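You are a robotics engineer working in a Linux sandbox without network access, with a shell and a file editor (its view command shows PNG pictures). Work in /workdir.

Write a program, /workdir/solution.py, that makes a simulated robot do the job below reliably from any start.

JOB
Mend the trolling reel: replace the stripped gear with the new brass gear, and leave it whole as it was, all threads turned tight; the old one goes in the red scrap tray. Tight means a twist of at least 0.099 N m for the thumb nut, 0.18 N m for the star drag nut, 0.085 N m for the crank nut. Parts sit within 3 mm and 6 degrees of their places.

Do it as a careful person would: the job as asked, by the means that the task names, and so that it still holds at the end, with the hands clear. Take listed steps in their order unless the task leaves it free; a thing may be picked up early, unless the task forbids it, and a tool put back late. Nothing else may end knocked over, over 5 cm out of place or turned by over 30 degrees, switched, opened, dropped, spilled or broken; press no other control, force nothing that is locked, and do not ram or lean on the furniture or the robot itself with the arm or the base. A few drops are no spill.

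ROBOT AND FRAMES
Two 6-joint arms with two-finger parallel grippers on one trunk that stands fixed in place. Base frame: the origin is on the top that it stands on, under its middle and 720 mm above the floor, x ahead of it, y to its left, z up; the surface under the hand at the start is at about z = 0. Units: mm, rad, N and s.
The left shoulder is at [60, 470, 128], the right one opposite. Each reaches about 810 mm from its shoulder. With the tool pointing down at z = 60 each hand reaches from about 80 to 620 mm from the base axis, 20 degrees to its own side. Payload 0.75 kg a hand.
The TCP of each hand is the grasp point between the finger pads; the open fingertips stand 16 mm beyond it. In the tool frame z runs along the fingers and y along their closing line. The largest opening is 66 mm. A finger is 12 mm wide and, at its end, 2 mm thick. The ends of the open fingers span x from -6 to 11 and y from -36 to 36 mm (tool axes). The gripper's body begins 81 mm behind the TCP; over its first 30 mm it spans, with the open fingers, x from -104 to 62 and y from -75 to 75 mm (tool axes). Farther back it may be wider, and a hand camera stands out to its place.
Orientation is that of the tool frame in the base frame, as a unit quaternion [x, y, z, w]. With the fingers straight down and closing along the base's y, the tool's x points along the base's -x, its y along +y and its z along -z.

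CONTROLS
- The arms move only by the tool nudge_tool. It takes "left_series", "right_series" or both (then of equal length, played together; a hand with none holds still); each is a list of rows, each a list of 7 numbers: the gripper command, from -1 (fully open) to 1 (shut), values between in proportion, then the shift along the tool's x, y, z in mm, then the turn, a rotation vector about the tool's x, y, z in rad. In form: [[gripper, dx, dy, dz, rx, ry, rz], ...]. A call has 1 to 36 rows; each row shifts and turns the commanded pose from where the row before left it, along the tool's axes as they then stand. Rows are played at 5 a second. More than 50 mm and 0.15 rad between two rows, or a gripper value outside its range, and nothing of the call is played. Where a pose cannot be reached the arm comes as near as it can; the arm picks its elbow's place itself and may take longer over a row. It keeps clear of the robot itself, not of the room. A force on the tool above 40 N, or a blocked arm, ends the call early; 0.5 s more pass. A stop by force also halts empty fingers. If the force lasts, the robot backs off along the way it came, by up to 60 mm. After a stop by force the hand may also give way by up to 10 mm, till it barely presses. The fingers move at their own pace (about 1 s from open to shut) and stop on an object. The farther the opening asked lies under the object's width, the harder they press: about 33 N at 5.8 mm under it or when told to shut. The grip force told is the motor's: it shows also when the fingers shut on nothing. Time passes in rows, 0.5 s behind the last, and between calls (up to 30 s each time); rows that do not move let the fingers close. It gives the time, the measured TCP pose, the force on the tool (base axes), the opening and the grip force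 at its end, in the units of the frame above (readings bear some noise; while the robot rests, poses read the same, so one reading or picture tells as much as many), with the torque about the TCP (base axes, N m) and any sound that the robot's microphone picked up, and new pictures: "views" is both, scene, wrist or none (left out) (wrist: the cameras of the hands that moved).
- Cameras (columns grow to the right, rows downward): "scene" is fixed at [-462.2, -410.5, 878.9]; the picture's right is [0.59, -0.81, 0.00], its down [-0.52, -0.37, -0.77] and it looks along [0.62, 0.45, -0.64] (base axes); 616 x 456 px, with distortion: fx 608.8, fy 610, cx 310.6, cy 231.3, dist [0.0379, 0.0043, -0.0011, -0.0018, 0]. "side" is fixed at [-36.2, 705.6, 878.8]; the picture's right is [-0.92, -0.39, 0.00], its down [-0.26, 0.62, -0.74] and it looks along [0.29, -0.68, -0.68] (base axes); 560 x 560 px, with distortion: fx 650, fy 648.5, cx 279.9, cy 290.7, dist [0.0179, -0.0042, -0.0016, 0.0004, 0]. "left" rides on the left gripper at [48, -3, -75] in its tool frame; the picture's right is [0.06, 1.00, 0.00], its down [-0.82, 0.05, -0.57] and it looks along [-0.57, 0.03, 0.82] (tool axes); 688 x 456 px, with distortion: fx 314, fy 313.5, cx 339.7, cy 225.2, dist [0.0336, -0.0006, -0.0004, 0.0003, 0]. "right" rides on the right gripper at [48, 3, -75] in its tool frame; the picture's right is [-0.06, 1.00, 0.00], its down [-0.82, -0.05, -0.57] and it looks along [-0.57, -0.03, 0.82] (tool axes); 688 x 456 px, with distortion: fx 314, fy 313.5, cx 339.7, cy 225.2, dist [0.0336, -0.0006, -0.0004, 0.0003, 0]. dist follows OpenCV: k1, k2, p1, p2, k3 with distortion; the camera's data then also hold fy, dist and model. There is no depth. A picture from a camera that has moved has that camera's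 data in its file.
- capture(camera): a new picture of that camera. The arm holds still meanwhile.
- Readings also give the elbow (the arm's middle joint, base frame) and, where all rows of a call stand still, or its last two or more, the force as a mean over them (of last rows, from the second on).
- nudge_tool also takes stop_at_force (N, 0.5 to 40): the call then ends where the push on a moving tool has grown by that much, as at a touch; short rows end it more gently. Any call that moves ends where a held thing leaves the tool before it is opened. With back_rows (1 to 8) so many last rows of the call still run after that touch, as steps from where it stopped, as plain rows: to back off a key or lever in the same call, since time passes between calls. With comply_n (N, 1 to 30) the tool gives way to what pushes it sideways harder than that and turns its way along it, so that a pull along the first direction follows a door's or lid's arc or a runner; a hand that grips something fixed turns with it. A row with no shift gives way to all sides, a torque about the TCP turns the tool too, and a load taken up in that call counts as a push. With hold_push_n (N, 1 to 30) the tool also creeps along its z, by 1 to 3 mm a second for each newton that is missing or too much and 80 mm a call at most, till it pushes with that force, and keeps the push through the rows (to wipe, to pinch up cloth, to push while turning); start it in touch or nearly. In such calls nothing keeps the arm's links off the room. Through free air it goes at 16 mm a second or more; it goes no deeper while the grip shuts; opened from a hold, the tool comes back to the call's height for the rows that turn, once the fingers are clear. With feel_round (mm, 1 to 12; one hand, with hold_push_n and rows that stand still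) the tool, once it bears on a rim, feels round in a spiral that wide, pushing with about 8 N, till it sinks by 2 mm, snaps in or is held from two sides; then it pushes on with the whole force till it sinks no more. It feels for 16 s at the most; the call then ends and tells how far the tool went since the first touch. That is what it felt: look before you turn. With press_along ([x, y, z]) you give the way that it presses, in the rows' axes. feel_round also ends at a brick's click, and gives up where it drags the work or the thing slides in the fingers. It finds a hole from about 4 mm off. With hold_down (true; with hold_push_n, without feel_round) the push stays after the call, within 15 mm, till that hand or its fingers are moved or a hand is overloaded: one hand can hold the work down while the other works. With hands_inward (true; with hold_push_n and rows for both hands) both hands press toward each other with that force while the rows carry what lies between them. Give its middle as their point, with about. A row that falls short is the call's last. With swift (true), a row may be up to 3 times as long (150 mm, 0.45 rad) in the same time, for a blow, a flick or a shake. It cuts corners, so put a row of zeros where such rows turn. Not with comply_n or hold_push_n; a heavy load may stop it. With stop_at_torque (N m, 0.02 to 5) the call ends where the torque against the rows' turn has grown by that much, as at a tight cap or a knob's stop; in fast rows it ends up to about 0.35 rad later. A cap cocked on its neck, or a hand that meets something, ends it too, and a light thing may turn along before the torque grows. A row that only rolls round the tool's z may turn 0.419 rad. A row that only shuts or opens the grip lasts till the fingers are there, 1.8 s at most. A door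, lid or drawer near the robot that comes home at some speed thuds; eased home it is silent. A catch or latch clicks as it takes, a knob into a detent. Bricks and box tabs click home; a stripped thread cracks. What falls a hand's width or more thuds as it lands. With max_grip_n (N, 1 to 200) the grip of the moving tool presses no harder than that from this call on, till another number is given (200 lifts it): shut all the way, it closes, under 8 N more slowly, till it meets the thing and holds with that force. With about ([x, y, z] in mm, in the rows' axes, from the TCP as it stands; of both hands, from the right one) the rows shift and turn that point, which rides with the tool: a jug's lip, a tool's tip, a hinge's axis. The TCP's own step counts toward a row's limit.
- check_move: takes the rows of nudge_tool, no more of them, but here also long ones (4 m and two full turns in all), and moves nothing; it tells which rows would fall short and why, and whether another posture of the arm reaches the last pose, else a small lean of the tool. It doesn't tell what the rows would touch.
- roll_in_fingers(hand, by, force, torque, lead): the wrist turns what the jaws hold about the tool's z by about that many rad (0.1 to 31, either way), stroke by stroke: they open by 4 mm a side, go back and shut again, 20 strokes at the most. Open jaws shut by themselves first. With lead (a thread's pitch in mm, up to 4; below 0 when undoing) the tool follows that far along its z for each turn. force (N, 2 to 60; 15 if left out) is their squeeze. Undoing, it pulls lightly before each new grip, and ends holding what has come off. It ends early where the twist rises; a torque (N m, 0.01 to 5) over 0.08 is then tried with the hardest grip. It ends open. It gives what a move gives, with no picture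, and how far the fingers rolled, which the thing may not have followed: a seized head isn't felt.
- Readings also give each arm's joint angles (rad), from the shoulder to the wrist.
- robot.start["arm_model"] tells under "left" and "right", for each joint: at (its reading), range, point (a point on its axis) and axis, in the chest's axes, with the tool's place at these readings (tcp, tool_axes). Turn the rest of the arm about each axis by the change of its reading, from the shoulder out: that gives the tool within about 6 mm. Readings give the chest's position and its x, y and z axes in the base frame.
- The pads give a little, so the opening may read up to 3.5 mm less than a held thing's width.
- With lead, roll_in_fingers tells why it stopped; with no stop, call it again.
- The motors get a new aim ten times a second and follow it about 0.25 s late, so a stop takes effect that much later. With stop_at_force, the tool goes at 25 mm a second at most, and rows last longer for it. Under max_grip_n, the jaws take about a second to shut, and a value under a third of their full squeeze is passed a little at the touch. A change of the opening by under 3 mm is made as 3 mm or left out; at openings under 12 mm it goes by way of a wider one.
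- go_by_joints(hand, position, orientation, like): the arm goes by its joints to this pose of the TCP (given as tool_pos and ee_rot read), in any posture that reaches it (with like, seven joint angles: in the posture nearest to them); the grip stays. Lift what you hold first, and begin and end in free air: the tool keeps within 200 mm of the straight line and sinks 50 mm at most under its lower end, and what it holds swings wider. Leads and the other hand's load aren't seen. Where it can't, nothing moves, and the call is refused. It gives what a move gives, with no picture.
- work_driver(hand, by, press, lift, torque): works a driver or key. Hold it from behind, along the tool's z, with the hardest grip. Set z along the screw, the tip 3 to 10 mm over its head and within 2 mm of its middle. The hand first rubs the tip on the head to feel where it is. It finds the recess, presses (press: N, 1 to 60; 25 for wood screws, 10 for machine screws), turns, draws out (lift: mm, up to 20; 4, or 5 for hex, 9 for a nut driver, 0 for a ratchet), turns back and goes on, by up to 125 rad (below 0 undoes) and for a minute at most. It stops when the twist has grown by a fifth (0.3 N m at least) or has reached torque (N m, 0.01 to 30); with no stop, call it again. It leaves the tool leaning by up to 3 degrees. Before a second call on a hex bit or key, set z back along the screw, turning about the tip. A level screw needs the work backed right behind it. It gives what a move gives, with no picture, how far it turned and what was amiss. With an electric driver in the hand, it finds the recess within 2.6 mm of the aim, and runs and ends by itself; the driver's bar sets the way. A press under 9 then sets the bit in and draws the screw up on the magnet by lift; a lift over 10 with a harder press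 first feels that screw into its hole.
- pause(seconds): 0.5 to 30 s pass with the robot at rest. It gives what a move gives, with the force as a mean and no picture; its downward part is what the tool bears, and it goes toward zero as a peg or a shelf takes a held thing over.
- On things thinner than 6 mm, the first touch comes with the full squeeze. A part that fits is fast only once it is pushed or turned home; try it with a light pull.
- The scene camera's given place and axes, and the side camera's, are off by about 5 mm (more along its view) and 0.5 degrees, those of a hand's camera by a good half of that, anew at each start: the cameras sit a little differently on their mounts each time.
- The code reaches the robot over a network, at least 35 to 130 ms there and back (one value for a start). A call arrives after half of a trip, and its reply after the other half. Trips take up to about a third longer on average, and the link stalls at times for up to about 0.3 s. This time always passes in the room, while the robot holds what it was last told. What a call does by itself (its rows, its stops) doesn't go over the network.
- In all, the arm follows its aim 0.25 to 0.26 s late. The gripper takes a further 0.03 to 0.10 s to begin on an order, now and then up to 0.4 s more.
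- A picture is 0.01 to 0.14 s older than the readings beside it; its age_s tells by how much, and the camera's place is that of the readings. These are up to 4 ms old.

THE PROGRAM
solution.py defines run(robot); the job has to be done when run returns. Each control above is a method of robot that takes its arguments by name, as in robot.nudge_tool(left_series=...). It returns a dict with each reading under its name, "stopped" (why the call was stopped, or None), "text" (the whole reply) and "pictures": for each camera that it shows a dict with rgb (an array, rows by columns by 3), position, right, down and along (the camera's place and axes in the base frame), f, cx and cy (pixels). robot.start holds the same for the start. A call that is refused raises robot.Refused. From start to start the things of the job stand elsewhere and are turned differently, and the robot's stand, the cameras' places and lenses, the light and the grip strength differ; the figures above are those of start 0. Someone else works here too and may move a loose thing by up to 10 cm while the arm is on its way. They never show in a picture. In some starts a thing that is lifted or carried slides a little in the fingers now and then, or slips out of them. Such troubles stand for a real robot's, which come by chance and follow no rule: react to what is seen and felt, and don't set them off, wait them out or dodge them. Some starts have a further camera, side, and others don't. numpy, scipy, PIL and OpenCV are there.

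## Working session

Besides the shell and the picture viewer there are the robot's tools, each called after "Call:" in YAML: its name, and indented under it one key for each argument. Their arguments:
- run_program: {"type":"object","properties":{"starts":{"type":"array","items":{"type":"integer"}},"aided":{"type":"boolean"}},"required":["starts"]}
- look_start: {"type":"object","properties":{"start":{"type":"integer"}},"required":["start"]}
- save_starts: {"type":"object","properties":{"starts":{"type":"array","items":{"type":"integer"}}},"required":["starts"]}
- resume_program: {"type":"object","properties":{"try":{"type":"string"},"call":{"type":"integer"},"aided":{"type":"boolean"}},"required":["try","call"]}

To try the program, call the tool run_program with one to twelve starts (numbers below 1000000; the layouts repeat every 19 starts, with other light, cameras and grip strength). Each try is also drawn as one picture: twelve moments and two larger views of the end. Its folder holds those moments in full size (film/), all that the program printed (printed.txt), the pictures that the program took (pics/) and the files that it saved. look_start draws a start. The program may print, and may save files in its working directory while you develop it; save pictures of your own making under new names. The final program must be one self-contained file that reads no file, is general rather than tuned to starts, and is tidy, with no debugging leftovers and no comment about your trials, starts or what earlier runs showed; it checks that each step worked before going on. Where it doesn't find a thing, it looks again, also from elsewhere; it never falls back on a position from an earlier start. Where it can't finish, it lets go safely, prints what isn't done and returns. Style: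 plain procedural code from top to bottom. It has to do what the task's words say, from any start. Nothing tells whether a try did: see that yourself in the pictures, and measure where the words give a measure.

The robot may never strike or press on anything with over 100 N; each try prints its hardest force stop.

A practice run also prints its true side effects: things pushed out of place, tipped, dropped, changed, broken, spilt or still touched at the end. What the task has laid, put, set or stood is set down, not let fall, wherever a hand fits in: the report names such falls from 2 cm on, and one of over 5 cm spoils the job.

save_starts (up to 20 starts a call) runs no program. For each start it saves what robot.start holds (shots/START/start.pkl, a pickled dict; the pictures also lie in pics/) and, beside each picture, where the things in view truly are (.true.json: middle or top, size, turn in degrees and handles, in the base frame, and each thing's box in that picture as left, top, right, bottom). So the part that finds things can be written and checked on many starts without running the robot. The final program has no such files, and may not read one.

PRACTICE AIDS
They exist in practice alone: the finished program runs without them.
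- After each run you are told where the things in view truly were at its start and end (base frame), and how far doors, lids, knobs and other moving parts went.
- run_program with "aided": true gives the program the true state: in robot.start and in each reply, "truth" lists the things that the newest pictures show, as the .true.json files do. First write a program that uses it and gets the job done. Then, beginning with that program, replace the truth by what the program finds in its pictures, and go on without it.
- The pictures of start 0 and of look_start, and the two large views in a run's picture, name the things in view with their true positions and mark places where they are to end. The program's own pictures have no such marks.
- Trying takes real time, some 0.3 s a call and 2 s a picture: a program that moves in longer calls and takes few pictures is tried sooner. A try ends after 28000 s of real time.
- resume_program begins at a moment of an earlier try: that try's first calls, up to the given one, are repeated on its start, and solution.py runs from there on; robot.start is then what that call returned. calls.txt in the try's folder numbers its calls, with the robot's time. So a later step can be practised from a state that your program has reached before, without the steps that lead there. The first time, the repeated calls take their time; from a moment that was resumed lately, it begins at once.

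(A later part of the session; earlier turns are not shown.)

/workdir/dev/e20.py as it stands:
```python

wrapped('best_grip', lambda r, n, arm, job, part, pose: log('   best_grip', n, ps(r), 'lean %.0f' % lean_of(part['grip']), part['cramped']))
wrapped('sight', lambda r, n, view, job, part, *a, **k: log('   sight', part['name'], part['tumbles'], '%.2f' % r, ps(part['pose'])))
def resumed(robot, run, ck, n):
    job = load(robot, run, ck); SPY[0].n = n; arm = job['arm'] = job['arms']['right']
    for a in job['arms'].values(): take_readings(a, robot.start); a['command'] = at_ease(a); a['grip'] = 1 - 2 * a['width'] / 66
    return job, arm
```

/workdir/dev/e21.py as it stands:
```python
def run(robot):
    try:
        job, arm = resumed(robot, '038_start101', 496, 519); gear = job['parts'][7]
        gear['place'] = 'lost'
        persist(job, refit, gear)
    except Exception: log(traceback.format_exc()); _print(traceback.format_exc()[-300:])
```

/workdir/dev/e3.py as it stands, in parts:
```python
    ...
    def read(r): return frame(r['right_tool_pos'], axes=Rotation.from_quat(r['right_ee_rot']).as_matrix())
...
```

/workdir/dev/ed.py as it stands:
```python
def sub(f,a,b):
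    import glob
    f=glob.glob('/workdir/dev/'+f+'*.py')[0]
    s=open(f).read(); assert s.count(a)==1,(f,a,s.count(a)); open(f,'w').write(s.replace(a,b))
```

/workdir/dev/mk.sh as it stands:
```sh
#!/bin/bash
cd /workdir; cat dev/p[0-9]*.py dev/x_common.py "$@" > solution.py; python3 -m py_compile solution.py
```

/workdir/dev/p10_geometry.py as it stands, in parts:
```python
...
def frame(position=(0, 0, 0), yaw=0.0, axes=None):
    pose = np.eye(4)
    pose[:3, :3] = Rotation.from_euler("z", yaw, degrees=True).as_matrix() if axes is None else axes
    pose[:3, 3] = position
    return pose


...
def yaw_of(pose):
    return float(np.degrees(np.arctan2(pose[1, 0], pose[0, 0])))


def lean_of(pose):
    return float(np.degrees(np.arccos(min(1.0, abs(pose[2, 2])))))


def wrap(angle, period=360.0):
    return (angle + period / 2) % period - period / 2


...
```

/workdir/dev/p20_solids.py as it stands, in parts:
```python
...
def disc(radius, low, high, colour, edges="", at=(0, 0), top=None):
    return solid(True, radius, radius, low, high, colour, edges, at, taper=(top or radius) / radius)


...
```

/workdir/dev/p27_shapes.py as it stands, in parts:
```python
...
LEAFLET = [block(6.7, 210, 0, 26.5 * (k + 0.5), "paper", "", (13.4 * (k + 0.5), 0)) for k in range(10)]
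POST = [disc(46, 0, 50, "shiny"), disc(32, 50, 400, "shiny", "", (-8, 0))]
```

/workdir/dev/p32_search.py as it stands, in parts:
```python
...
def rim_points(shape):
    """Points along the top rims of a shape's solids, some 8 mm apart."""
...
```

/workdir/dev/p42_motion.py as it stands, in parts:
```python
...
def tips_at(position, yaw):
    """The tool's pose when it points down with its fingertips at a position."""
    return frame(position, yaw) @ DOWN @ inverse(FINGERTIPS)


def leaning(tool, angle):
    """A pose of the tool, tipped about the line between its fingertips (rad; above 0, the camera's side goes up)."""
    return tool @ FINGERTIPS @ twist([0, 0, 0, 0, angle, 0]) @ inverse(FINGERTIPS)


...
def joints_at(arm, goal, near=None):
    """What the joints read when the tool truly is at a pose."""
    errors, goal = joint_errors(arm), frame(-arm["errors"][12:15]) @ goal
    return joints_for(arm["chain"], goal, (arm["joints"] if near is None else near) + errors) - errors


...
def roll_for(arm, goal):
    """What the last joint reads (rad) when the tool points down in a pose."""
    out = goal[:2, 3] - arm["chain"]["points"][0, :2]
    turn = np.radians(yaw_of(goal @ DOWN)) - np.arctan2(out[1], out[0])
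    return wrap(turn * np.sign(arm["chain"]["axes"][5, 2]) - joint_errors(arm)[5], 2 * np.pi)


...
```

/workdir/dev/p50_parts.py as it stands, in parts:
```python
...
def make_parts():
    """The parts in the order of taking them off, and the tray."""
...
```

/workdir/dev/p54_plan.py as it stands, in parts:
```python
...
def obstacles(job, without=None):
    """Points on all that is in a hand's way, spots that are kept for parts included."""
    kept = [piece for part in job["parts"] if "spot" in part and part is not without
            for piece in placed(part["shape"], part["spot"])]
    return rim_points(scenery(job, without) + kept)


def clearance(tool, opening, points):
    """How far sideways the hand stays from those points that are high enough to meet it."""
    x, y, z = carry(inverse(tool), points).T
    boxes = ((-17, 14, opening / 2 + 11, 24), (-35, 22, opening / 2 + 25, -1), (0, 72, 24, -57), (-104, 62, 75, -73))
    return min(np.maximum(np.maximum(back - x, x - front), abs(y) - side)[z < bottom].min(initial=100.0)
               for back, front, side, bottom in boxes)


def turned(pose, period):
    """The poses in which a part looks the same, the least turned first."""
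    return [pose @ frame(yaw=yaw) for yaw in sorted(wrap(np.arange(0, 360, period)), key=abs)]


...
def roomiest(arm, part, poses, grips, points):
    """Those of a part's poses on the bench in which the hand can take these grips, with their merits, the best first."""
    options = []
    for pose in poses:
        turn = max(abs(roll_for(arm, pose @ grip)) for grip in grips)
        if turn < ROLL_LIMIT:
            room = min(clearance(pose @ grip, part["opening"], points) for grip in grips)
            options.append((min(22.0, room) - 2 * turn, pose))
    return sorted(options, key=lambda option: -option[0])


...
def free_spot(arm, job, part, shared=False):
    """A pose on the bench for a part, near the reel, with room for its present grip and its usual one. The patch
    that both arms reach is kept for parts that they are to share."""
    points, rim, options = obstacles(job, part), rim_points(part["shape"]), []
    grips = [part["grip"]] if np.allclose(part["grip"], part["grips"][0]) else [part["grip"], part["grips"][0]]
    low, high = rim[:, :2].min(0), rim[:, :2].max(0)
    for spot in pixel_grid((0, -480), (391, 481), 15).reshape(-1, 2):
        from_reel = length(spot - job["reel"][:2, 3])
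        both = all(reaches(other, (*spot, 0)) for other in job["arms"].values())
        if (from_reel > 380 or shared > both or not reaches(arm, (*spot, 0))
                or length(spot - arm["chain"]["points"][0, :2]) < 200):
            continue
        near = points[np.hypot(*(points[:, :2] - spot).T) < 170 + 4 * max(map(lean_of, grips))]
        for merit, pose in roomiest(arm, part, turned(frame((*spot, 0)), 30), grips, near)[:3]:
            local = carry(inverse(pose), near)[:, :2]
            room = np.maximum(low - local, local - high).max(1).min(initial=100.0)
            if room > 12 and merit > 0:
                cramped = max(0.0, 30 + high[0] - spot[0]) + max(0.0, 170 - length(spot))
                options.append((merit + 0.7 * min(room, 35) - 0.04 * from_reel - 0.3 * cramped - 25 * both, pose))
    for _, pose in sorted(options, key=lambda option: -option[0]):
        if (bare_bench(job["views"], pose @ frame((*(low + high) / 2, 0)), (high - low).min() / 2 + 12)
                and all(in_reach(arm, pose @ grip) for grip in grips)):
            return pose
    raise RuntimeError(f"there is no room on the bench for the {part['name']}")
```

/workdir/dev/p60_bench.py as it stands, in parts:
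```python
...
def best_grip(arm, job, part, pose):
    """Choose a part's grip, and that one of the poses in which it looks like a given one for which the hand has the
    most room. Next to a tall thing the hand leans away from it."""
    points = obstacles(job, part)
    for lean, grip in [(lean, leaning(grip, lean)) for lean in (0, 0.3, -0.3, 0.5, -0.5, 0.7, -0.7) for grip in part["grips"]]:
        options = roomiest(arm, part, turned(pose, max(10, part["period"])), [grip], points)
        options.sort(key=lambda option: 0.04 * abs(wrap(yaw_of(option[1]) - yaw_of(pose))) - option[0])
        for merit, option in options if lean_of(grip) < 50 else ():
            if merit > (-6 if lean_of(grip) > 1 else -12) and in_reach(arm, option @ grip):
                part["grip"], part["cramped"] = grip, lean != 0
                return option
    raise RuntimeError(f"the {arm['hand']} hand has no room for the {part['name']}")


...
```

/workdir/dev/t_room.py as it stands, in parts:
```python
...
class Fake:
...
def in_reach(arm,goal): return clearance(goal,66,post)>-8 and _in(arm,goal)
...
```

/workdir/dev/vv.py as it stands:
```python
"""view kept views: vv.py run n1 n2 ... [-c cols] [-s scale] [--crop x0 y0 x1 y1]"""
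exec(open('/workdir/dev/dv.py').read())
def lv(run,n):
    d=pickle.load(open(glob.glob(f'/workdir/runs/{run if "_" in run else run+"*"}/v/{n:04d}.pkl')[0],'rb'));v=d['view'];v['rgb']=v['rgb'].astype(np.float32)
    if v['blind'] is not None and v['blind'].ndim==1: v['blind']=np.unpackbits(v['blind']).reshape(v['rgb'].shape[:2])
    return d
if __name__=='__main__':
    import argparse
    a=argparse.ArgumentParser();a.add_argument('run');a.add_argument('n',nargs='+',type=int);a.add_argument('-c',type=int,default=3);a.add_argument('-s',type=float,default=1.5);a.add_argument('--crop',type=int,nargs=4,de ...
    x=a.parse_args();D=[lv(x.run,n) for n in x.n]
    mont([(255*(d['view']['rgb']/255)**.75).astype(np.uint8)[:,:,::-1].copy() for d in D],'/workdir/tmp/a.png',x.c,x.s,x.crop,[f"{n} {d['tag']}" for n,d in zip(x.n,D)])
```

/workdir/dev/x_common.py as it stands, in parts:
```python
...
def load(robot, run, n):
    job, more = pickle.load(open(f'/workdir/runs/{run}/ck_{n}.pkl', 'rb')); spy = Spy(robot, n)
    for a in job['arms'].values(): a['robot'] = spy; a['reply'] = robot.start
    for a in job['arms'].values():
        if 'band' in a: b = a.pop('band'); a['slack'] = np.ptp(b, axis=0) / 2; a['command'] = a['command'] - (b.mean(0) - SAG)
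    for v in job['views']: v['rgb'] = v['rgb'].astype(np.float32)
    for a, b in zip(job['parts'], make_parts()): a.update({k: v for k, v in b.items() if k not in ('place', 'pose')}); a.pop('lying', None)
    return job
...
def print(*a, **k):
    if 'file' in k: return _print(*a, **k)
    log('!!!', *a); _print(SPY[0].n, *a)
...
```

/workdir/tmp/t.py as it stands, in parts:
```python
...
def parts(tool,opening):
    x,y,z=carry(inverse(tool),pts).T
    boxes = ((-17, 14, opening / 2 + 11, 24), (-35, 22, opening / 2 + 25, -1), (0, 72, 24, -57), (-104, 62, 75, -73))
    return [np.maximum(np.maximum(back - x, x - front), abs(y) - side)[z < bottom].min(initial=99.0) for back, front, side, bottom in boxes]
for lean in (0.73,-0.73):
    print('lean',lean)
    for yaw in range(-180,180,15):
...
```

```bash
cd /workdir; cat dev/p30_vision.py; python3 dev/t_room.py 3
```

```text
# ---------------------------------------------------------------------------------------------
# Seeing: solids are ray-cast into a picture, and their edges are fitted to the picture's edges.
# Pixel coordinates are those of a pinhole camera; the lens's distortion enters on lookup.
# ---------------------------------------------------------------------------------------------


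def tones(rgb):
    """Log red/green, log blue/green and log brightness of colours."""
    logs = np.log(rgb + 12.0)
    return np.stack([logs[..., 0] - logs[..., 1], logs[..., 2] - logs[..., 1], np.log(rgb.mean(-1) + 12.0)], -1)


def make_view(picture, pose=None, bench=None):
    """A picture with its camera's pose, and with the bench's colour in it as a grey card."""
    given = frame(picture["position"], axes=np.array([picture["right"], picture["down"], picture["along"]]).T)
    view = {"rgb": picture["rgb"].astype(np.float32), "pose": twist(untwist(given)) if pose is None else pose,
            "focal": np.array([picture["f"], picture.get("fy", picture["f"])]),
            "centre": np.array([picture["cx"], picture["cy"]]),
            "dist": np.array(picture.get("dist", np.zeros(5)), float), "blind": None}
    view["bench"] = bench_tone(view) if bench is None else bench
    return view


def bench_tone(view):
    """The commonest bright colour of the part of the bench that lies between the arms."""
    spots = np.dstack([pixel_grid((-20, -380), (330, 380), 5), np.zeros((152, 70))])
    rgb, seen = look_up(view, pixels_of(view, carry(inverse(view["pose"]), spots)))
    tone = tones(cv2.blur(rgb, (3, 3)))[seen] if seen.sum() > 200 else tones(view["rgb"][::8, ::8]).reshape(-1, 3)
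    tone = tone[tone[:, 2] > np.percentile(tone[:, 2], 90) - 0.9]
    middle = np.array([-0.17, -0.12])
    for reach in (0.3, 0.15, 0.08, 0.05, 0.05):
        away = np.hypot(*(tone[:, :2] - middle).T)
        near = tone[away <= max(reach, np.percentile(away, 5))]
        middle = np.median(near[:, :2], 0)
    return np.median(near, 0)


def pixels_of(view, points):
    """Pixels of points given in the camera's frame."""
    return points[..., :2] / np.maximum(points[..., 2:], 1.0) * view["focal"] + view["centre"]


def rays_of(view, pixels):
    flat = (np.asarray(pixels, float) - view["centre"]) / view["focal"]
    return np.concatenate([flat, np.ones_like(flat[..., :1])], -1)


def look_up(view, pixels):
    """Colours at a 2-d array of pixels, and which of them are inside the picture and not behind a finger."""
    x, y = np.moveaxis((pixels - view["centre"]) / view["focal"], -1, 0)
    k1, k2, p1, p2, k3 = view["dist"]
    r2 = np.minimum(x * x + y * y, 4.0)
    gain = 1 + r2 * (k1 + r2 * (k2 + r2 * k3))
    u = (x * gain + 2 * p1 * x * y + p2 * (r2 + 2 * x * x)) * view["focal"][0] + view["centre"][0]
    v = (y * gain + p1 * (r2 + 2 * y * y) + 2 * p2 * x * y) * view["focal"][1] + view["centre"][1]
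    rows, columns = view["rgb"].shape[:2]
    seen = (u > 0.5) & (u < columns - 1.5) & (v > 0.5) & (v < rows - 1.5)
    u, v = np.clip(u, 0, columns - 1).astype(np.float32), np.clip(v, 0, rows - 1).astype(np.float32)
    if view["blind"] is not None:
        whole = np.round(pixels).astype(int)
        seen &= view["blind"][np.clip(whole[..., 1], 0, rows - 1), np.clip(whole[..., 0], 0, columns - 1)] == 0
    return cv2.remap(view["rgb"], u, v, cv2.INTER_LINEAR), seen


def likeness(view, rgb, colour):
    """How well colours match a named one, from 0 to 1."""
    if colour not in COLOURS:
        return np.full(rgb.shape[:-1], 0.6)
    tone = tones(rgb) - view["bench"]
    low, high = np.array(COLOURS[colour], float).T
    outside = np.maximum(0, np.maximum(low - tone, tone - high)) / (0.05, 0.05, 0.2)
    return np.exp(-0.5 * (outside ** 2).sum(-1))


def cast(solids, rays):
    """Depth, solid number (-1: none) and face of what rays meet first; all in the camera's frame."""
    depth = np.full(len(rays), np.inf)
    which, face = np.full(len(rays), -1), np.zeros(len(rays), int)
    unit = rays / np.linalg.norm(rays, axis=1, keepdims=True)
    for number, piece in enumerate(solids):
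        place = piece["place"]
        middle = carry(place, (0, 0, 0.5))
        radius = length(place[:3, :3] * (max(1, piece["taper"]), max(1, piece["taper"]), 0.5))
        near = np.flatnonzero(middle @ middle - (unit @ middle) ** 2 < radius ** 2)
        if not len(near):
            continue
        back = np.linalg.inv(place)
        eye, way = back[:3, 3], rays[near] @ back[:3, :3].T
        way[np.abs(way) < 1e-12] = 1e-12
        hits = [((level - eye[2]) / way[:, 2], side) for level, side in ((1, 1), (0, 2))]
        slope = piece["taper"] - 1
        if piece["round"]:
            a = way[:, 0] ** 2 + way[:, 1] ** 2 - (slope * way[:, 2]) ** 2
            b = way[:, :2] @ eye[:2] - slope * way[:, 2] * (1 + slope * eye[2])
            root = b * b - a * (eye[:2] @ eye[:2] - (1 + slope * eye[2]) ** 2)
            hits.append((np.where(root > 0, (-b - np.sqrt(np.abs(root))) / a, -1), 0))
        else:
            hits += [((np.sign(eye[k]) - eye[k]) / way[:, k], 3 + k) for k in (0, 1)]
        for far, side in hits:
            x, y, z = (eye + far[:, None] * way).T
            wide = np.hypot(x, y) / (1 + slope * z.clip(0, 1)) if piece["round"] else np.maximum(abs(x), abs(y))
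            good = (far > 0) & (far < depth[near]) & (wide < 1 + 1e-6) & (abs(z - 0.5) < 0.5 + 1e-6)
            depth[near[good]], which[near[good]], face[near[good]] = far[good], number, side
    return depth, which, face


def outline(view, piece, gap):
    """Points along a solid's edges, about gap pixels apart, and points just further on; unit coordinates."""
    place, taper = piece["place"], piece["taper"]
    steps = view["focal"][0] / max(30.0, place[2, 3]) / gap * np.linalg.norm(place[:3, :3], axis=0)
    paths = []

    def line(a, b):
        count = max(1, int(length((np.array(b) - a) * steps)))
        share = ((np.arange(count) + 0.5) / count)[:, None]
        paths.append([a + (np.array(b) - a) * (share + extra) for extra in (0, 1e-3)])

    corners = [(1, 1), (-1, 1), (-1, -1), (1, -1)]
    for letter, level, radius in (("b", 0.0, 1.0), ("t", 1.0, taper)):
        if letter in piece["edges"] and piece["round"]:
            angles = np.linspace(0, 2 * np.pi, max(8, int(np.pi * radius * (steps[0] + steps[1]))), endpoint=False)
            paths.append([np.c_[radius * np.cos(a), radius * np.sin(a), a * 0 + level] for a in (angles, angles + 1e-3)])
        elif letter in piece["edges"]:
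            for k in range(4):
                line(np.array([*corners[k - 1], level]), (*corners[k], level))
    if "s" in piece["edges"] and piece["round"]:
        eye = np.linalg.inv(place)[:3, 3]
        ratio = (1 + (taper - 1) * eye[2]) / max(1e-9, np.hypot(*eye[:2]))
        for side in (-1, 1) if abs(ratio) < 1 else ():
            angle = np.arctan2(eye[1], eye[0]) + side * np.arccos(ratio)
            line(np.array([np.cos(angle), np.sin(angle), 0]), (taper * np.cos(angle), taper * np.sin(angle), 1))
    elif "s" in piece["edges"]:
        for corner in corners:
            line(np.array([*corner, 0.0]), (*corner, 1))
    return [np.vstack([path[k] for path in paths] + [np.zeros((0, 3))]) for k in (0, 1)]


def visible_edges(view, solids, count, gap=3.0):
    """The edge points of the first count solids (camera's frame), with the colours on their two sides. Those with
    another edge close by are left out, if enough remain."""
    points, ahead, owner = [], [], []
    for number, piece in enumerate(solids[:count]):
        here, next_ = outline(view, piece, gap)
        points.append(carry(piece["place"], here * (1.0005, 1.0005, 1)))
        ahead.append(carry(piece["place"], next_ * (1.0005, 1.0005, 1)))
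        owner.append(np.full(len(here), number))
    points, ahead, owner = np.vstack(points), np.vstack(ahead), np.concatenate(owner)
    pixels = pixels_of(view, points)
    along = pixels_of(view, ahead) - pixels
    normals = along[:, ::-1] * (1, -1) / (np.linalg.norm(along, axis=1, keepdims=True) + 1e-12)
    probes = pixels[:, None] + normals[:, None] * np.array([-2.2, -0.3, 0, 0.3, 2.2])[:, None]
    keep = look_up(view, probes)[1].all(1) & (points[:, 2] > 20)
    points, normals, owner, probes = points[keep], normals[keep], owner[keep], probes[keep]
    depth, which, face = (a.reshape(-1, 5) for a in cast(solids, rays_of(view, probes.reshape(-1, 2))))
    patch = which * 8 + face
    names = np.array([piece["colour"] for piece in solids] + ["around"])[which]
    apart = np.abs(np.diff(depth[:, [1, 3]].clip(0, 1e4))[:, 0]) > 3
    keep = ((depth[:, 2] > points[:, 2] - 0.6) & (patch[:, 1] != patch[:, 3])
            & ((which[:, 1] == owner) | (which[:, 3] == owner))
            & ((names[:, 1] != names[:, 3]) | (which[:, 1] == which[:, 3]) | apart))
    clean = keep & (patch[:, 0] == patch[:, 1]) & (patch[:, 3] == patch[:, 4])
    keep = clean if clean.sum() >= 12 else keep
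    return {"points": points[keep], "normals": normals[keep], "owner": owner[keep], "sides": names[keep][:, [1, 3]]}


def edge_scores(view, edges, reach):
    """For each edge point, along its normal: offsets (pixels), the strength of the edge there, and its fitness."""
    offsets = np.arange(-reach - 3, reach + 3.1, 0.5)
    normals = edges["normals"][:, None]
    line = pixels_of(view, edges["points"])[:, None] + normals * offsets[:, None]
    rgb, seen = look_up(view, line)
    rgb = (rgb + sum(look_up(view, line + side * normals[..., ::-1] * (1, -1))[0] for side in (-1, 1))) / 3
    level = np.exp(view["bench"][2])
    strength = np.linalg.norm(rgb[:, 8:-4] - rgb[:, 4:-8], axis=-1) / level
    fitness = strength / (strength + 0.12) * (strength > 0.05) * seen[:, 2:-10] * seen[:, 10:-2]
    for side, colours in ((0, (rgb[:, :-12] + rgb[:, 2:-10]) / 2), (1, (rgb[:, 12:] + rgb[:, 10:-2]) / 2)):
        for name in set(edges["sides"][:, side]):
            rows = edges["sides"][:, side] == name
            match = likeness(view, colours[rows], name)
            for other in set(edges["sides"][rows, 1 - side]) & set(VIVID) if name not in COLOURS else ():
                facing = edges["sides"][rows, 1 - side] == other
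                match[facing] = 1 - 0.8 * likeness(view, colours[rows][facing], other)
            fitness[rows] *= match + 0.02
    return offsets[6:-6], strength, fitness


def edge_peaks(view, edges, reach):
    """Where the picture has edges along each normal: sub-pixel offsets, and their fitness (0 off the peaks)."""
    offsets, strength, fitness = edge_scores(view, edges, reach)
    before, here, after = strength[:, :-2], strength[:, 1:-1], strength[:, 2:]
    peak = (here > before) & (here >= after)
    finer = 0.25 * (before - after) / np.minimum(before - 2 * here + after, -1e-6)
    return offsets[1:-1] + np.where(peak, finer, 0), fitness[:, 1:-1] * peak


def edge_slopes(view, edges, pivot):
    """How each edge point moves along its normal with a twist about pivot (a pose in the camera's frame)."""
    points, scaled = edges["points"], edges["normals"] * view["focal"]
    pull = np.c_[scaled, -(scaled * points[:, :2]).sum(1) / points[:, 2]] / points[:, 2:]
    return np.c_[pull @ pivot[:3, :3], np.cross(points - pivot[:3, 3], pull) @ pivot[:3, :3]]


def fit_edges(view, edges_at, pivot, sigma, reaches):
    """Move a thing so that its edges, edges_at(motion), fall on the picture's: by a twist about pivot that is
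    expected to be within sigma. Gives that motion (base frame), its covariance and how many edges matched."""
    state, motion, prior = np.zeros(6), np.eye(4), np.diag(1 / np.asarray(sigma) ** 2)
    for reach in reaches:
        edges = edges_at(motion)
        if len(edges["points"]) < 8:
            return {"motion": motion, "share": 0.0, "matched": 0, "covariance": np.linalg.inv(prior)}
        offsets, fitness = edge_peaks(view, edges, reach)
        slopes = edge_slopes(view, edges, inverse(view["pose"]) @ motion @ pivot)
        step = np.zeros(6)
        for blur in np.geomspace(reach * 0.6, max(0.45, reach * 0.2), 8):
            pull = fitness * np.exp(-0.5 * ((offsets - (slopes @ step)[:, None]) / blur) ** 2)
            weight = pull.sum(1) / (pull.sum(1) + 0.12)
            target = (pull * offsets).sum(1) / (pull.sum(1) + 1e-9)
            scaled = slopes.T * weight / (4 * blur ** 2)
            information = scaled @ slopes + prior
            step = np.linalg.solve(information, scaled @ target - prior @ state)
        state = untwist(twist(state) @ twist(step))
        motion = pivot @ twist(state) @ inverse(pivot)
    close = (fitness * (np.abs(offsets - (slopes @ step)[:, None]) < 1.0)).max(1) > 0.1
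    return {"motion": motion, "share": float(close.mean()), "matched": int(close.sum()),
            "covariance": np.linalg.inv(information)}


def fit_solids(view, moving, still, pivot, sigma, reaches=(12, 6, 3, 2)):
    """fit_edges for solids (base frame), among still ones that may hide them."""
    to_camera = inverse(view["pose"])
    still = placed(still, to_camera)
    return fit_edges(view, lambda motion: visible_edges(view, placed(moving, to_camera @ motion) + still, len(moving)),
                     pivot, sigma, reaches)


('new gear', 0) 108 plain 0.93 lean 0.07 after clearing 0.00 none 0.00
('new gear', 1) 108 plain 0.13 lean 0.42 after clearing 0.09 none 0.36
('new gear', 2) 108 plain 0.65 lean 0.33 after clearing 0.01 none 0.01
('side cover', 0) 36 plain 1.00 lean 0.00 after clearing 0.00 none 0.00
('thumb nut', 0) 72 plain 0.96 lean 0.04 after clearing 0.00 none 0.00
('star drag nut', 0) 36 plain 1.00 lean 0.00 after clearing 0.00 none 0.00
('crank', 0) 108 plain 0.90 lean 0.08 after clearing 0.00 none 0.02
('crank', 1) 108 plain 0.71 lean 0.25 after clearing 0.00 none 0.04
('crank nut', 0) 36 plain 0.97 lean 0.03 after clearing 0.00 none 0.00
```

```bash
cd /workdir; python3 dev/t_room.py 2 v | grep "new gear 1" | head -30; dev/mk.sh dev/e20.py dev/e21.py
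```

```text
new gear 1 [  46. -181.] 8 reel [ 106. -118.] leaflet -325.0
new gear 1 [  23. -173.] 33 reel [ 106. -118.] leaflet -349.0
new gear 1 [  46. -113.] 122 reel [ 106. -118.] leaflet -336.0
new gear 1 [  37. -147.] -13 reel [ 106. -118.] leaflet -340.0
new gear 1 [  13. -176.] 60 reel [ 106. -118.] leaflet -359.0
new gear 1 [ 120. -179.] -80 reel [106. -94.] leaflet -222.0
new gear 1 [ 142. -218.] 92 reel [106. -94.] leaflet -203.0
new gear 1 [  88. -103.] -74 reel [102. -10.] leaflet -242.0
new gear 1 [ 52. -93.] -88 reel [102. -10.] leaflet -273.0
new gear 1 [ -20. -126.] -68 reel [102.  -6.] leaflet -244.0
new gear 1 [ -21. -107.] 115 reel [102.  -6.] leaflet -245.0
new gear 1 [  75. -107.] -12 reel [102.  -6.] leaflet -150.0
new gear 1 [ 154. -104.] -48 reel [98. -6.] leaflet -138.0
new gear 1 [ 182. -117.] 138 reel [98. -6.] leaflet -114.0
new gear 1 [ 172. -117.] 107 reel [98. -6.] leaflet -124.0
new gear 1 [ 234. -246.] -64 reel [ 102. -114.] leaflet -54.0
new gear 1 [ 264. -221.] 49 reel [ 102. -114.] leaflet -30.0
new gear 1 [ 247. -204.] 38 reel [ 102. -114.] leaflet -51.0
new gear 1 [  -1. -160.] 5 reel [ 110. -106.] leaflet -336.0
new gear 1 [  -6. -187.] -71 reel [ 110. -106.] leaflet -341.0
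new gear 1 [250. -60.] -152 reel [110. -98.] leaflet 121.0
new gear 1 [165.   8.] 163 reel [110. -98.] leaflet 100.0
new gear 1 [  73. -141.] 38 reel [102. -14.] leaflet -306.0
new gear 1 [236. -66.] -162 reel [ 102. -102.] leaflet -58.0
new gear 1 [ 226. -114.] 123 reel [ 102. -102.] leaflet -71.0
new gear 1 [251. -57.] 72 reel [ 102. -102.] leaflet -42.0
```

Call:
resume_program:
  try: "038_start101"
  call: 519
  aided: true

```text
start 101: the program ran to its end; ended at 1171 s after 146 calls; force stops 0; side effects: none; picture: runs/041_start101/film.png
truly, at the start (base frame, mm): new brass gear middle [10.0, -143.0, 8.0], turned 8.0 degrees; reel side cover middle [125.0, -110.0, 100.0], turned -90.0 degrees; reel crank middle [105.0, -110.0, 154.0], turned -90.0 degrees; thumb nut middle [133.0, -79.0, 113.0], turned -90.0 degrees; thumb nut middle [133.0, -141.0, 113.0], turned -90.0 degrees; star drag nut middle [105.0, -112.0, 123.0], turned -90.0 degrees; crank nut middle [105.0, -110.0, 153.0], turned -90.0 degrees; red scrap tray top [166.0, 118.0, 4.0], turned -114.0 degrees; rod handle leaflet middle [444.0, 630.0, 133.0], turned -90.0 degrees; reel leaflet middle [481.0, -161.0, 133.0], turned -99.0 degrees; reel seat middle [176.0, 765.0, 36.0], turned -74.0 degrees
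truly, at the end (base frame, mm): new brass gear middle [38.0, -93.0, 8.0], turned 171.0 degrees; reel side cover middle [289.0, -157.0, 16.0], turned -90.0 degrees; reel crank middle [43.0, -231.0, 17.0], turned -30.0 degrees; thumb nut middle [194.0, -292.0, 9.0], turned -97.0 degrees; thumb nut middle [150.0, -259.0, 9.0], turned -123.0 degrees; star drag nut middle [284.0, -55.0, 7.0], turned -120.0 degrees; crank nut middle [193.0, -233.0, 8.0], turned -146.0 degrees; stripped gear middle [165.0, 114.0, 12.0], turned -115.0 degrees; red scrap tray top [166.0, 118.0, 4.0], turned -114.0 degrees; rod handle leaflet middle [444.0, 630.0, 133.0], turned -90.0 degrees; red scrap tray middle [166.0, 118.0, 13.0], turned -114.0 degrees; reel leaflet middle [481.0, -161.0, 133.0], turned -99.0 degrees
532 Trouble: the new gear does not stand where it should.
551 Trouble: the right hand has no room for the new gear.
570 Trouble: the right hand has no room for the new gear.
589 Trouble: the right hand has no room for the new gear.
608 Trouble: the right hand has no room for the new gear.
627 Trouble: the right hand has no room for the new gear.
646 Trouble: the right hand has no room for the new gear.
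665 Trouble: the right hand has no room for the new gear.
 persist(job, refit, gear)
    ~~~~~~~^^^^^^^^^^^^^^^^^^
  File "solution.py", line 1686, in g
    r = f(*a, **k); after(r, SPY[0].n - n, *a, **k); return r
  File "solution.py", line 1616, in persist
    raise RuntimeError(f"giving up on the {part['name']}")
RuntimeError: giving up on the new gear
```

```bash
cd /workdir; mkdir -p dev/old/v7; cp dev/p[0-9]*.py dev/old/v7/; cat > /tmp/e.py <<'EOF'
exec(open('/workdir/dev/ed.py').read())
sub('p54', '''    boxes = ((-17, 14, opening / 2 + 11, 24), (-35, 22, opening / 2 + 25, -1), (0, 72, 24, -57), (-104, 62, 75, -73))
    return min(np.maximum(np.maximum(back - x, x - front), abs(y) - side)[z < bottom].min(initial=100.0)
               for back, front, side, bottom in boxes)
''', '''    up = np.clip(16 - z, 0, 90)
    fingers = (-7 - 0.36 * up, 12 + 0.2 * up, opening / 2 + 4 + np.minimum(0.47 * up, 22), 21)
    camera, body = (0, 72, 24, -57), (-104, 62, 75, -75)
    return min(np.maximum(np.maximum(back - x, x - front), abs(y) - side)[z < bottom].min(initial=100.0)
               for back, front, side, bottom in (fingers, camera, body))
''')
sub('p54', '''            options.append((min(22.0, room) - 2 * turn, pose))
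''', '''            options += [(min(25.0, room) - 2 * turn, pose)] * bool(room > 0)
''')
sub('p54', 'if room > 12 and merit > 0:', 'if room > 12 and merit > 3:')
sub('p60', '''    for lean, grip in [(lean, leaning(grip, lean)) for lean in (0, 0.3, -0.3, 0.5, -0.5, 0.7, -0.7) for grip in part["grips"]]:
        options = roomiest(arm, part, turned(pose, max(10, part["period"])), [grip], points)
        options.sort(key=lambda option: 0.04 * abs(wrap(yaw_of(option[1]) - yaw_of(pose))) - option[0])
        for merit, option in options if lean_of(grip) < 50 else ():
            if merit > (-6 if lean_of(grip) > 1 else -12) and in_reach(arm, option @ grip):
''', '''    leans = sorted(np.arange(-6, 7) * 0.24, key=abs)
    for lean, grip in [(lean, leaning(grip, lean)) for lean in leans for grip in part["grips"]]:
        options = roomiest(arm, part, turned(pose, max(10, part["period"])), [grip], points)
        options.sort(key=lambda option: 0.04 * abs(wrap(yaw_of(option[1]) - yaw_of(pose))) - option[0])
        for _, option in options if lean_of(grip) < 50 else ():
            if in_reach(arm, option @ grip):
''')
sub('p27', 'disc(32, 50, 400, "shiny", "", (-8, 0))', 'disc(24, 50, 400, "shiny", "", (-8, 0))')
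EOF
python3 /tmp/e.py; time python3 dev/t_room.py 3; cat dev/t_park.py | head -40
```

```text
('new gear', 0) 108 plain 0.85 lean 0.15 after clearing 0.00 none 0.00
('new gear', 1) 108 plain 0.18 lean 0.65 after clearing 0.05 none 0.13
('new gear', 2) 108 plain 0.75 lean 0.25 after clearing 0.00 none 0.00
('side cover', 0) 36 plain 1.00 lean 0.00 after clearing 0.00 none 0.00
('thumb nut', 0) 72 plain 0.90 lean 0.10 after clearing 0.00 none 0.00
('star drag nut', 0) 36 plain 0.97 lean 0.03 after clearing 0.00 none 0.00
('crank', 0) 108 plain 0.81 lean 0.15 after clearing 0.00 none 0.05
('crank', 1) 108 plain 0.69 lean 0.31 after clearing 0.00 none 0.00
('crank nut', 0) 36 plain 0.94 lean 0.06 after clearing 0.00 none 0.00
"""simulate the parking order on the survey checkpoints and draw it"""
exec(open('/workdir/dev/vv.py').read().rsplit("if __name__",1)[0])
import re
in_reach=lambda *a:True
ims=[]
for run in sorted(glob.glob('/workdir/runs/02[78]*')):
    ck=min(glob.glob(run+'/ck_*.pkl'),key=lambda f:int(re.search(r'ck_(\d+)',f)[1]));job,_=pickle.load(open(ck,'rb'))
    for v in job['views']: v['rgb']=v['rgb'].astype(np.float32)
    for a,b in zip(job['parts'],make_parts()): a.update({k:v for k,v in b.items() if k not in('place','pose')})
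    arm=job['arms']['right']
    for p in sorted(job["parts"][:6], key=lambda part: -np.ptp(rim_points(part["shape"])[:, :2], axis=0).prod()): p['spot']=free_spot(arm,job,p)
    for p in job['parts'][:7]:
        try: p['pose']=free_spot(arm,job,p,p['name']=='old gear');p['place']='bench';p.pop('spot',0)
        except RuntimeError as e: print(run,e)
    im=np.full((720,420,3),255,np.uint8);P=lambda q:(int(q[0]+70),int(220-q[1]))
    for q in rim_points(scenery(job)+POST+placed(LEAFLET,job['leaflet'])[:1]): cv2.circle(im,P(q),2,(0,0,0),-1)
    cv2.circle(im,P((60,-470)),100,(0,0,255),2);cv2.line(im,P((-55,300)),P((-55,-600)),(255,0,0),2)
    cv2.putText(im,run.split('_')[1],(200,30),0,1,(0,0,255),2);ims.append(cv2.resize(im,None,fx=.45,fy=.45,interpolation=cv2.INTER_AREA))
mont(ims,'/workdir/tmp/a.png',8,1)
real	0m28.250s
user	0m26.027s
sys	0m1.083s
```

```bash
cd /workdir; cat > dev/t_lay.py <<'EOF'
"""grip chosen for the new gear where it starts, with all parts parked; and the room of the parked parts"""
exec(open('/workdir/dev/t_room.py').read().split('rng=')[0])
seen=set()
for f in sorted(glob.glob('/workdir/runs/038*/ck_*.pkl')+glob.glob('/workdir/runs/029*/ck_*.pkl')+glob.glob('/workdir/runs/028*/ck_*.pkl')):
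    job,more=pickle.load(open(f,'rb'))
    if more[0]!='survey': continue
    s=int(f.split('start')[1].split('/')[0])%19
    if s in seen: continue
    seen.add(s)
    for v in job['views']: v['rgb']=v['rgb'].astype(np.float32)
    for a,b in zip(job['parts'],make_parts()): a.update({k:x for k,x in b.items() if k not in('place','pose')}); a.pop('spot',0)
    arm=job['arms']['right'];arm['robot']=Fake();arm['joints']=joints_at(arm,tips_at((200,-250,200),60),np.array([1,0,0,0,1.5,0.]));arm['command']=arm['joints'].copy()
    for p in sorted(job["parts"][:6], key=lambda part: -np.ptp(rim_points(part["shape"])[:, :2], axis=0).prod()): p['spot']=free_spot(arm,job,p)
    for p in job['parts'][:6]: p['pose']=free_spot(arm,job,p);p['place']='bench';p.pop('spot')
    row=[]
    for p in [job['parts'][7]]+job['parts'][:6]:
        try: o=best_grip(arm,job,p,p['pose']);row.append('%d/%.0f'%(clearance(o@p['grip'],p['opening'],obstacles(job,p)),lean_of(p['grip'])))
        except RuntimeError: row.append('NONE')
    print(s,job['parts'][7]['pose'][:2,3].round(),*row)
EOF
python3 dev/t_lay.py
```

```text
1 [264. -34.] 28/0 25/0 26/0 32/0 23/0 36/0 43/0
11 [ 225. -203.] 21/0 36/0 25/0 35/0 15/0 27/0 47/0
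12 [  25. -179.] 12/0 30/0 26/0 31/0 20/0 24/0 41/0
15 [  -2. -332.] 26/0 29/0 19/0 29/0 12/0 25/0 27/0
16 [240. -94.] 9/0 28/0 30/0 24/0 38/0 25/0 37/0
18 [ 139. -335.] 16/0 29/0 26/0 39/0 18/0 24/0 22/0
2 [ 150. -264.] 26/0 26/0 20/0 29/0 26/0 29/0 35/0
3 [  -2. -167.] 26/0 26/0 28/0 33/0 31/0 31/0 36/0
5 [  96. -286.] 35/0 23/0 9/0 18/0 35/0 32/0 45/0
6 [  12. -143.] 10/0 29/0 25/0 31/0 26/0 33/0 33/0
7 [ 108. -262.] 31/0 27/0 26/0 25/0 26/0 30/0 29/0
8 [ 120. -150.] 23/0 25/0 17/0 21/0 26/0 30/0 39/0
10 [ 149. -130.] 9/0 25/0 39/0 41/0 24/0 24/0 31/0
13 [204.  -6.] 15/0 34/0 30/0 36/0 15/0 13/0 39/0
14 [  94. -195.] 24/0 34/0 24/0 28/0 24/0 32/0 47/0
17 [  97. -176.] 28/0 25/0 33/0 56/0 20/0 24/0 62/0
9 [ 13. -92.] 19/14 43/0 23/0 27/0 17/0 17/0 36/0
```

```bash
cd /workdir; cat > /tmp/t.py <<'EOF'
exec(open('/workdir/dev/t_room.py').read().split('rng=')[0])
for f in sorted(glob.glob('/workdir/runs/038_start104/ck_*.pkl')):
    job,more=pickle.load(open(f,'rb'))
    if more[0]!='scrap': continue
    for a,b in zip(job['parts'],make_parts()): a.update({k:x for k,x in b.items() if k not in('place','pose')})
    arm=job['arms']['right'];p=job['parts'][7];print(p['pose'][:3,3],job['reel'][:3,3])
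    pts=obstacles(job,p)
    for yaw in range(-180,180,10):
        T=frame(p['pose'][:3,3],yaw)@p['grip'];print(yaw,'%.1f %.1f roll %.2f'%(clearance(T,44,pts),clearance(T,66,post),roll_for(arm,T)))
EOF
python3 /tmp/t.py; grep -n "pick_up new gear" -A14 runs/038_start104/log.txt | cut -c1-150
```

```text
[ 13.46 -91.88   0.01] [102.  -6.   0.]
-180 -7.1 -15.1 roll -1.43
-170 -4.8 -12.8 roll -1.61
-160 -5.3 -13.3 roll -1.78
-150 -8.7 -16.7 roll -1.96
-140 -14.7 -22.0 roll -2.13
-130 -18.2 -23.7 roll -2.31
-120 -13.9 -21.0 roll -2.48
-110 -5.0 -13.0 roll -2.66
-100 -0.6 -6.2 roll -2.83
-90 -2.1 -8.6 roll -3.01
-80 0.2 -7.8 roll 3.10
-70 -0.3 -8.3 roll 2.92
-60 -2.4 -8.1 roll 2.75
-50 -0.1 -7.7 roll 2.57
-40 -8.4 -16.4 roll 2.40
-30 -16.8 -22.3 roll 2.22
-20 -16.6 -23.9 roll 2.05
-10 -12.2 -20.2 roll 1.87
0 -7.1 -15.1 roll 1.70
10 -7.9 -12.8 roll 1.52
20 -5.3 -13.3 roll 1.35
30 -8.7 -16.7 roll 1.17
40 -14.7 -22.7 roll 1.00
50 -23.4 -31.4 roll 0.83
60 -34.4 -41.4 roll 0.65
70 -41.2 -46.8 roll 0.48
80 -42.1 -48.3 roll 0.30
90 -38.1 -46.1 roll 0.13
100 -35.8 -43.8 roll -0.04
110 -36.3 -44.3 roll -0.22
120 -39.7 -47.7 roll -0.39
130 -42.9 -48.9 roll -0.56
140 -39.5 -45.8 roll -0.74
150 -30.1 -38.1 roll -0.91
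160 -20.0 -28.0 roll -1.09
170 -12.2 -20.2 roll -1.26
362:471 > pick_up new gear right
363-477    locate [(0.85, [15.0, -91.0], -100), (-1.0, [-2.0, -107.0], -100)]
364-477    fit new gear 0.52 59 [ 13.7 -92.    0. ] yaw -100.0 lean 0.0 by [-0.8 -1.2 -0. ] T [16.0, -96.0] z0.0 yaw 19.0 tilt 0
365-478    settle 1 [1.1 0.9 0.3] z 24.9
366-479    locate [(0.87, [14.0, -91.0], -100), (-1.0, [6.0, -100.0], -100)]
367-479    fit new gear 0.50 76 [ 13.7 -91.9   0. ] yaw -100.0 lean 0.0 by [-0.1 -0.9  0. ] T [16.0, -96.0] z0.0 yaw 19.0 tilt 0
368-483    settle 3 [0.7 0.5 0.3] z 4.5
369-484    grip t 975.4 tip [ 13.1 -94.6   4.8] yaw -100.0 lean 0.2 w 28.1 32.7 F [-0.3, -5.4, -0.5] Tz -0.03 q6 -2.86
370-485 < pick_up 14 None
371-485 > put_on new gear right
372-489    cal True 0.92 298 [ 0.2  0.3 -0.5 -0.2  0.2 -0.1] err [ 0.9 -0.4  0.3 -2.2 -2.2 -0.5] [-7.8  5.5  0. ] [ 0.   0.1 -0.  -0.1 -0.1 -0. ]
373-489    fit new gear 0.73 109 [101.8  -2.6 186.2] yaw 0.0 lean 0.6 by [ 0.1 -0.1 -0. ] T [105.0, -7.0] z187.0 yaw 111.0 tilt 0
374-489    held True [ 2.7 -0.1  4.8] [0.  0.3 0. ] moved [ 0.1 -0.1 -0.   0.   0.1 -0. ] w 27.4
375-490    settle 1 [1.8 0.6 0.4] z 172.2
376-492    settle 2 [0.3 0.9 0. ] z 161.9
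```

```bash
cd /workdir; cat > /tmp/e.py <<'EOF'
exec(open('/workdir/dev/ed.py').read())
sub('p54', '(-7 - 0.36 * up, 12 + 0.2 * up, opening / 2 + 4 + np.minimum(0.47 * up, 22), 21)', '(-11 - 0.36 * up, 16 + 0.2 * up, opening / 2 + 8 + np.minimum(0.47 * up, 22), 21)')
sub('p54', '[(min(25.0, room) - 2 * turn, pose)] * bool(room > 0)', '[(min(22.0, room) - 2 * turn, pose)] * bool(room > -4)')
sub('p54', 'merit > 3:', 'merit > 0:')
EOF
python3 /tmp/e.py; (python3 dev/t_lay.py > /tmp/lay.txt &) ; python3 dev/t_room.py 3; sleep 20; cat /tmp/lay.txt; dev/mk.sh dev/e20.py dev/e21.py
```

```text
('new gear', 0) 108 plain 0.88 lean 0.12 after clearing 0.00 none 0.00
('new gear', 1) 108 plain 0.19 lean 0.65 after clearing 0.04 none 0.12
('new gear', 2) 108 plain 0.76 lean 0.24 after clearing 0.00 none 0.00
('side cover', 0) 36 plain 1.00 lean 0.00 after clearing 0.00 none 0.00
('thumb nut', 0) 72 plain 0.93 lean 0.07 after clearing 0.00 none 0.00
('star drag nut', 0) 36 plain 0.97 lean 0.03 after clearing 0.00 none 0.00
('crank', 0) 108 plain 0.85 lean 0.13 after clearing 0.00 none 0.02
('crank', 1) 108 plain 0.71 lean 0.29 after clearing 0.00 none 0.00
('crank nut', 0) 36 plain 0.94 lean 0.06 after clearing 0.00 none 0.00
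```

Call:
resume_program:
  try: "038_start101"
  call: 519
  aided: true

```text
start 101: the program ran to its end; ended at 1395 s after 192 calls; force stops 0; side effects: none; picture: runs/042_start101/film.png
truly, at the start (base frame, mm): new brass gear middle [10.0, -143.0, 8.0], turned 8.0 degrees; reel side cover middle [125.0, -110.0, 100.0], turned -90.0 degrees; reel crank middle [105.0, -110.0, 154.0], turned -90.0 degrees; thumb nut middle [133.0, -79.0, 113.0], turned -90.0 degrees; thumb nut middle [133.0, -141.0, 113.0], turned -90.0 degrees; star drag nut middle [105.0, -112.0, 123.0], turned -90.0 degrees; crank nut middle [105.0, -110.0, 153.0], turned -90.0 degrees; red scrap tray top [166.0, 118.0, 4.0], turned -114.0 degrees; rod handle leaflet middle [444.0, 630.0, 133.0], turned -90.0 degrees; reel leaflet middle [481.0, -161.0, 133.0], turned -99.0 degrees; reel seat middle [176.0, 765.0, 36.0], turned -74.0 degrees
truly, at the end (base frame, mm): new brass gear middle [105.0, -110.0, 92.0], turned 67.0 degrees; reel side cover middle [289.0, -157.0, 16.0], turned -90.0 degrees; reel crank middle [43.0, -231.0, 17.0], turned -30.0 degrees; thumb nut middle [194.0, -292.0, 9.0], turned -97.0 degrees; thumb nut middle [150.0, -259.0, 9.0], turned -123.0 degrees; star drag nut middle [284.0, -55.0, 7.0], turned -120.0 degrees; crank nut middle [193.0, -233.0, 8.0], turned -146.0 degrees; stripped gear middle [165.0, 114.0, 12.0], turned -115.0 degrees; red scrap tray top [166.0, 118.0, 4.0], turned -114.0 degrees; red scrap tray middle [166.0, 118.0, 13.0], turned -114.0 degrees; rod handle leaflet middle [444.0, 630.0, 133.0], turned -90.0 degrees; reel leaflet middle [481.0, -161.0, 133.0], turned -99.0 degrees
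532 Trouble: the new gear does not stand where it should.
667 Trouble: the new gear does not stand where it should.
```

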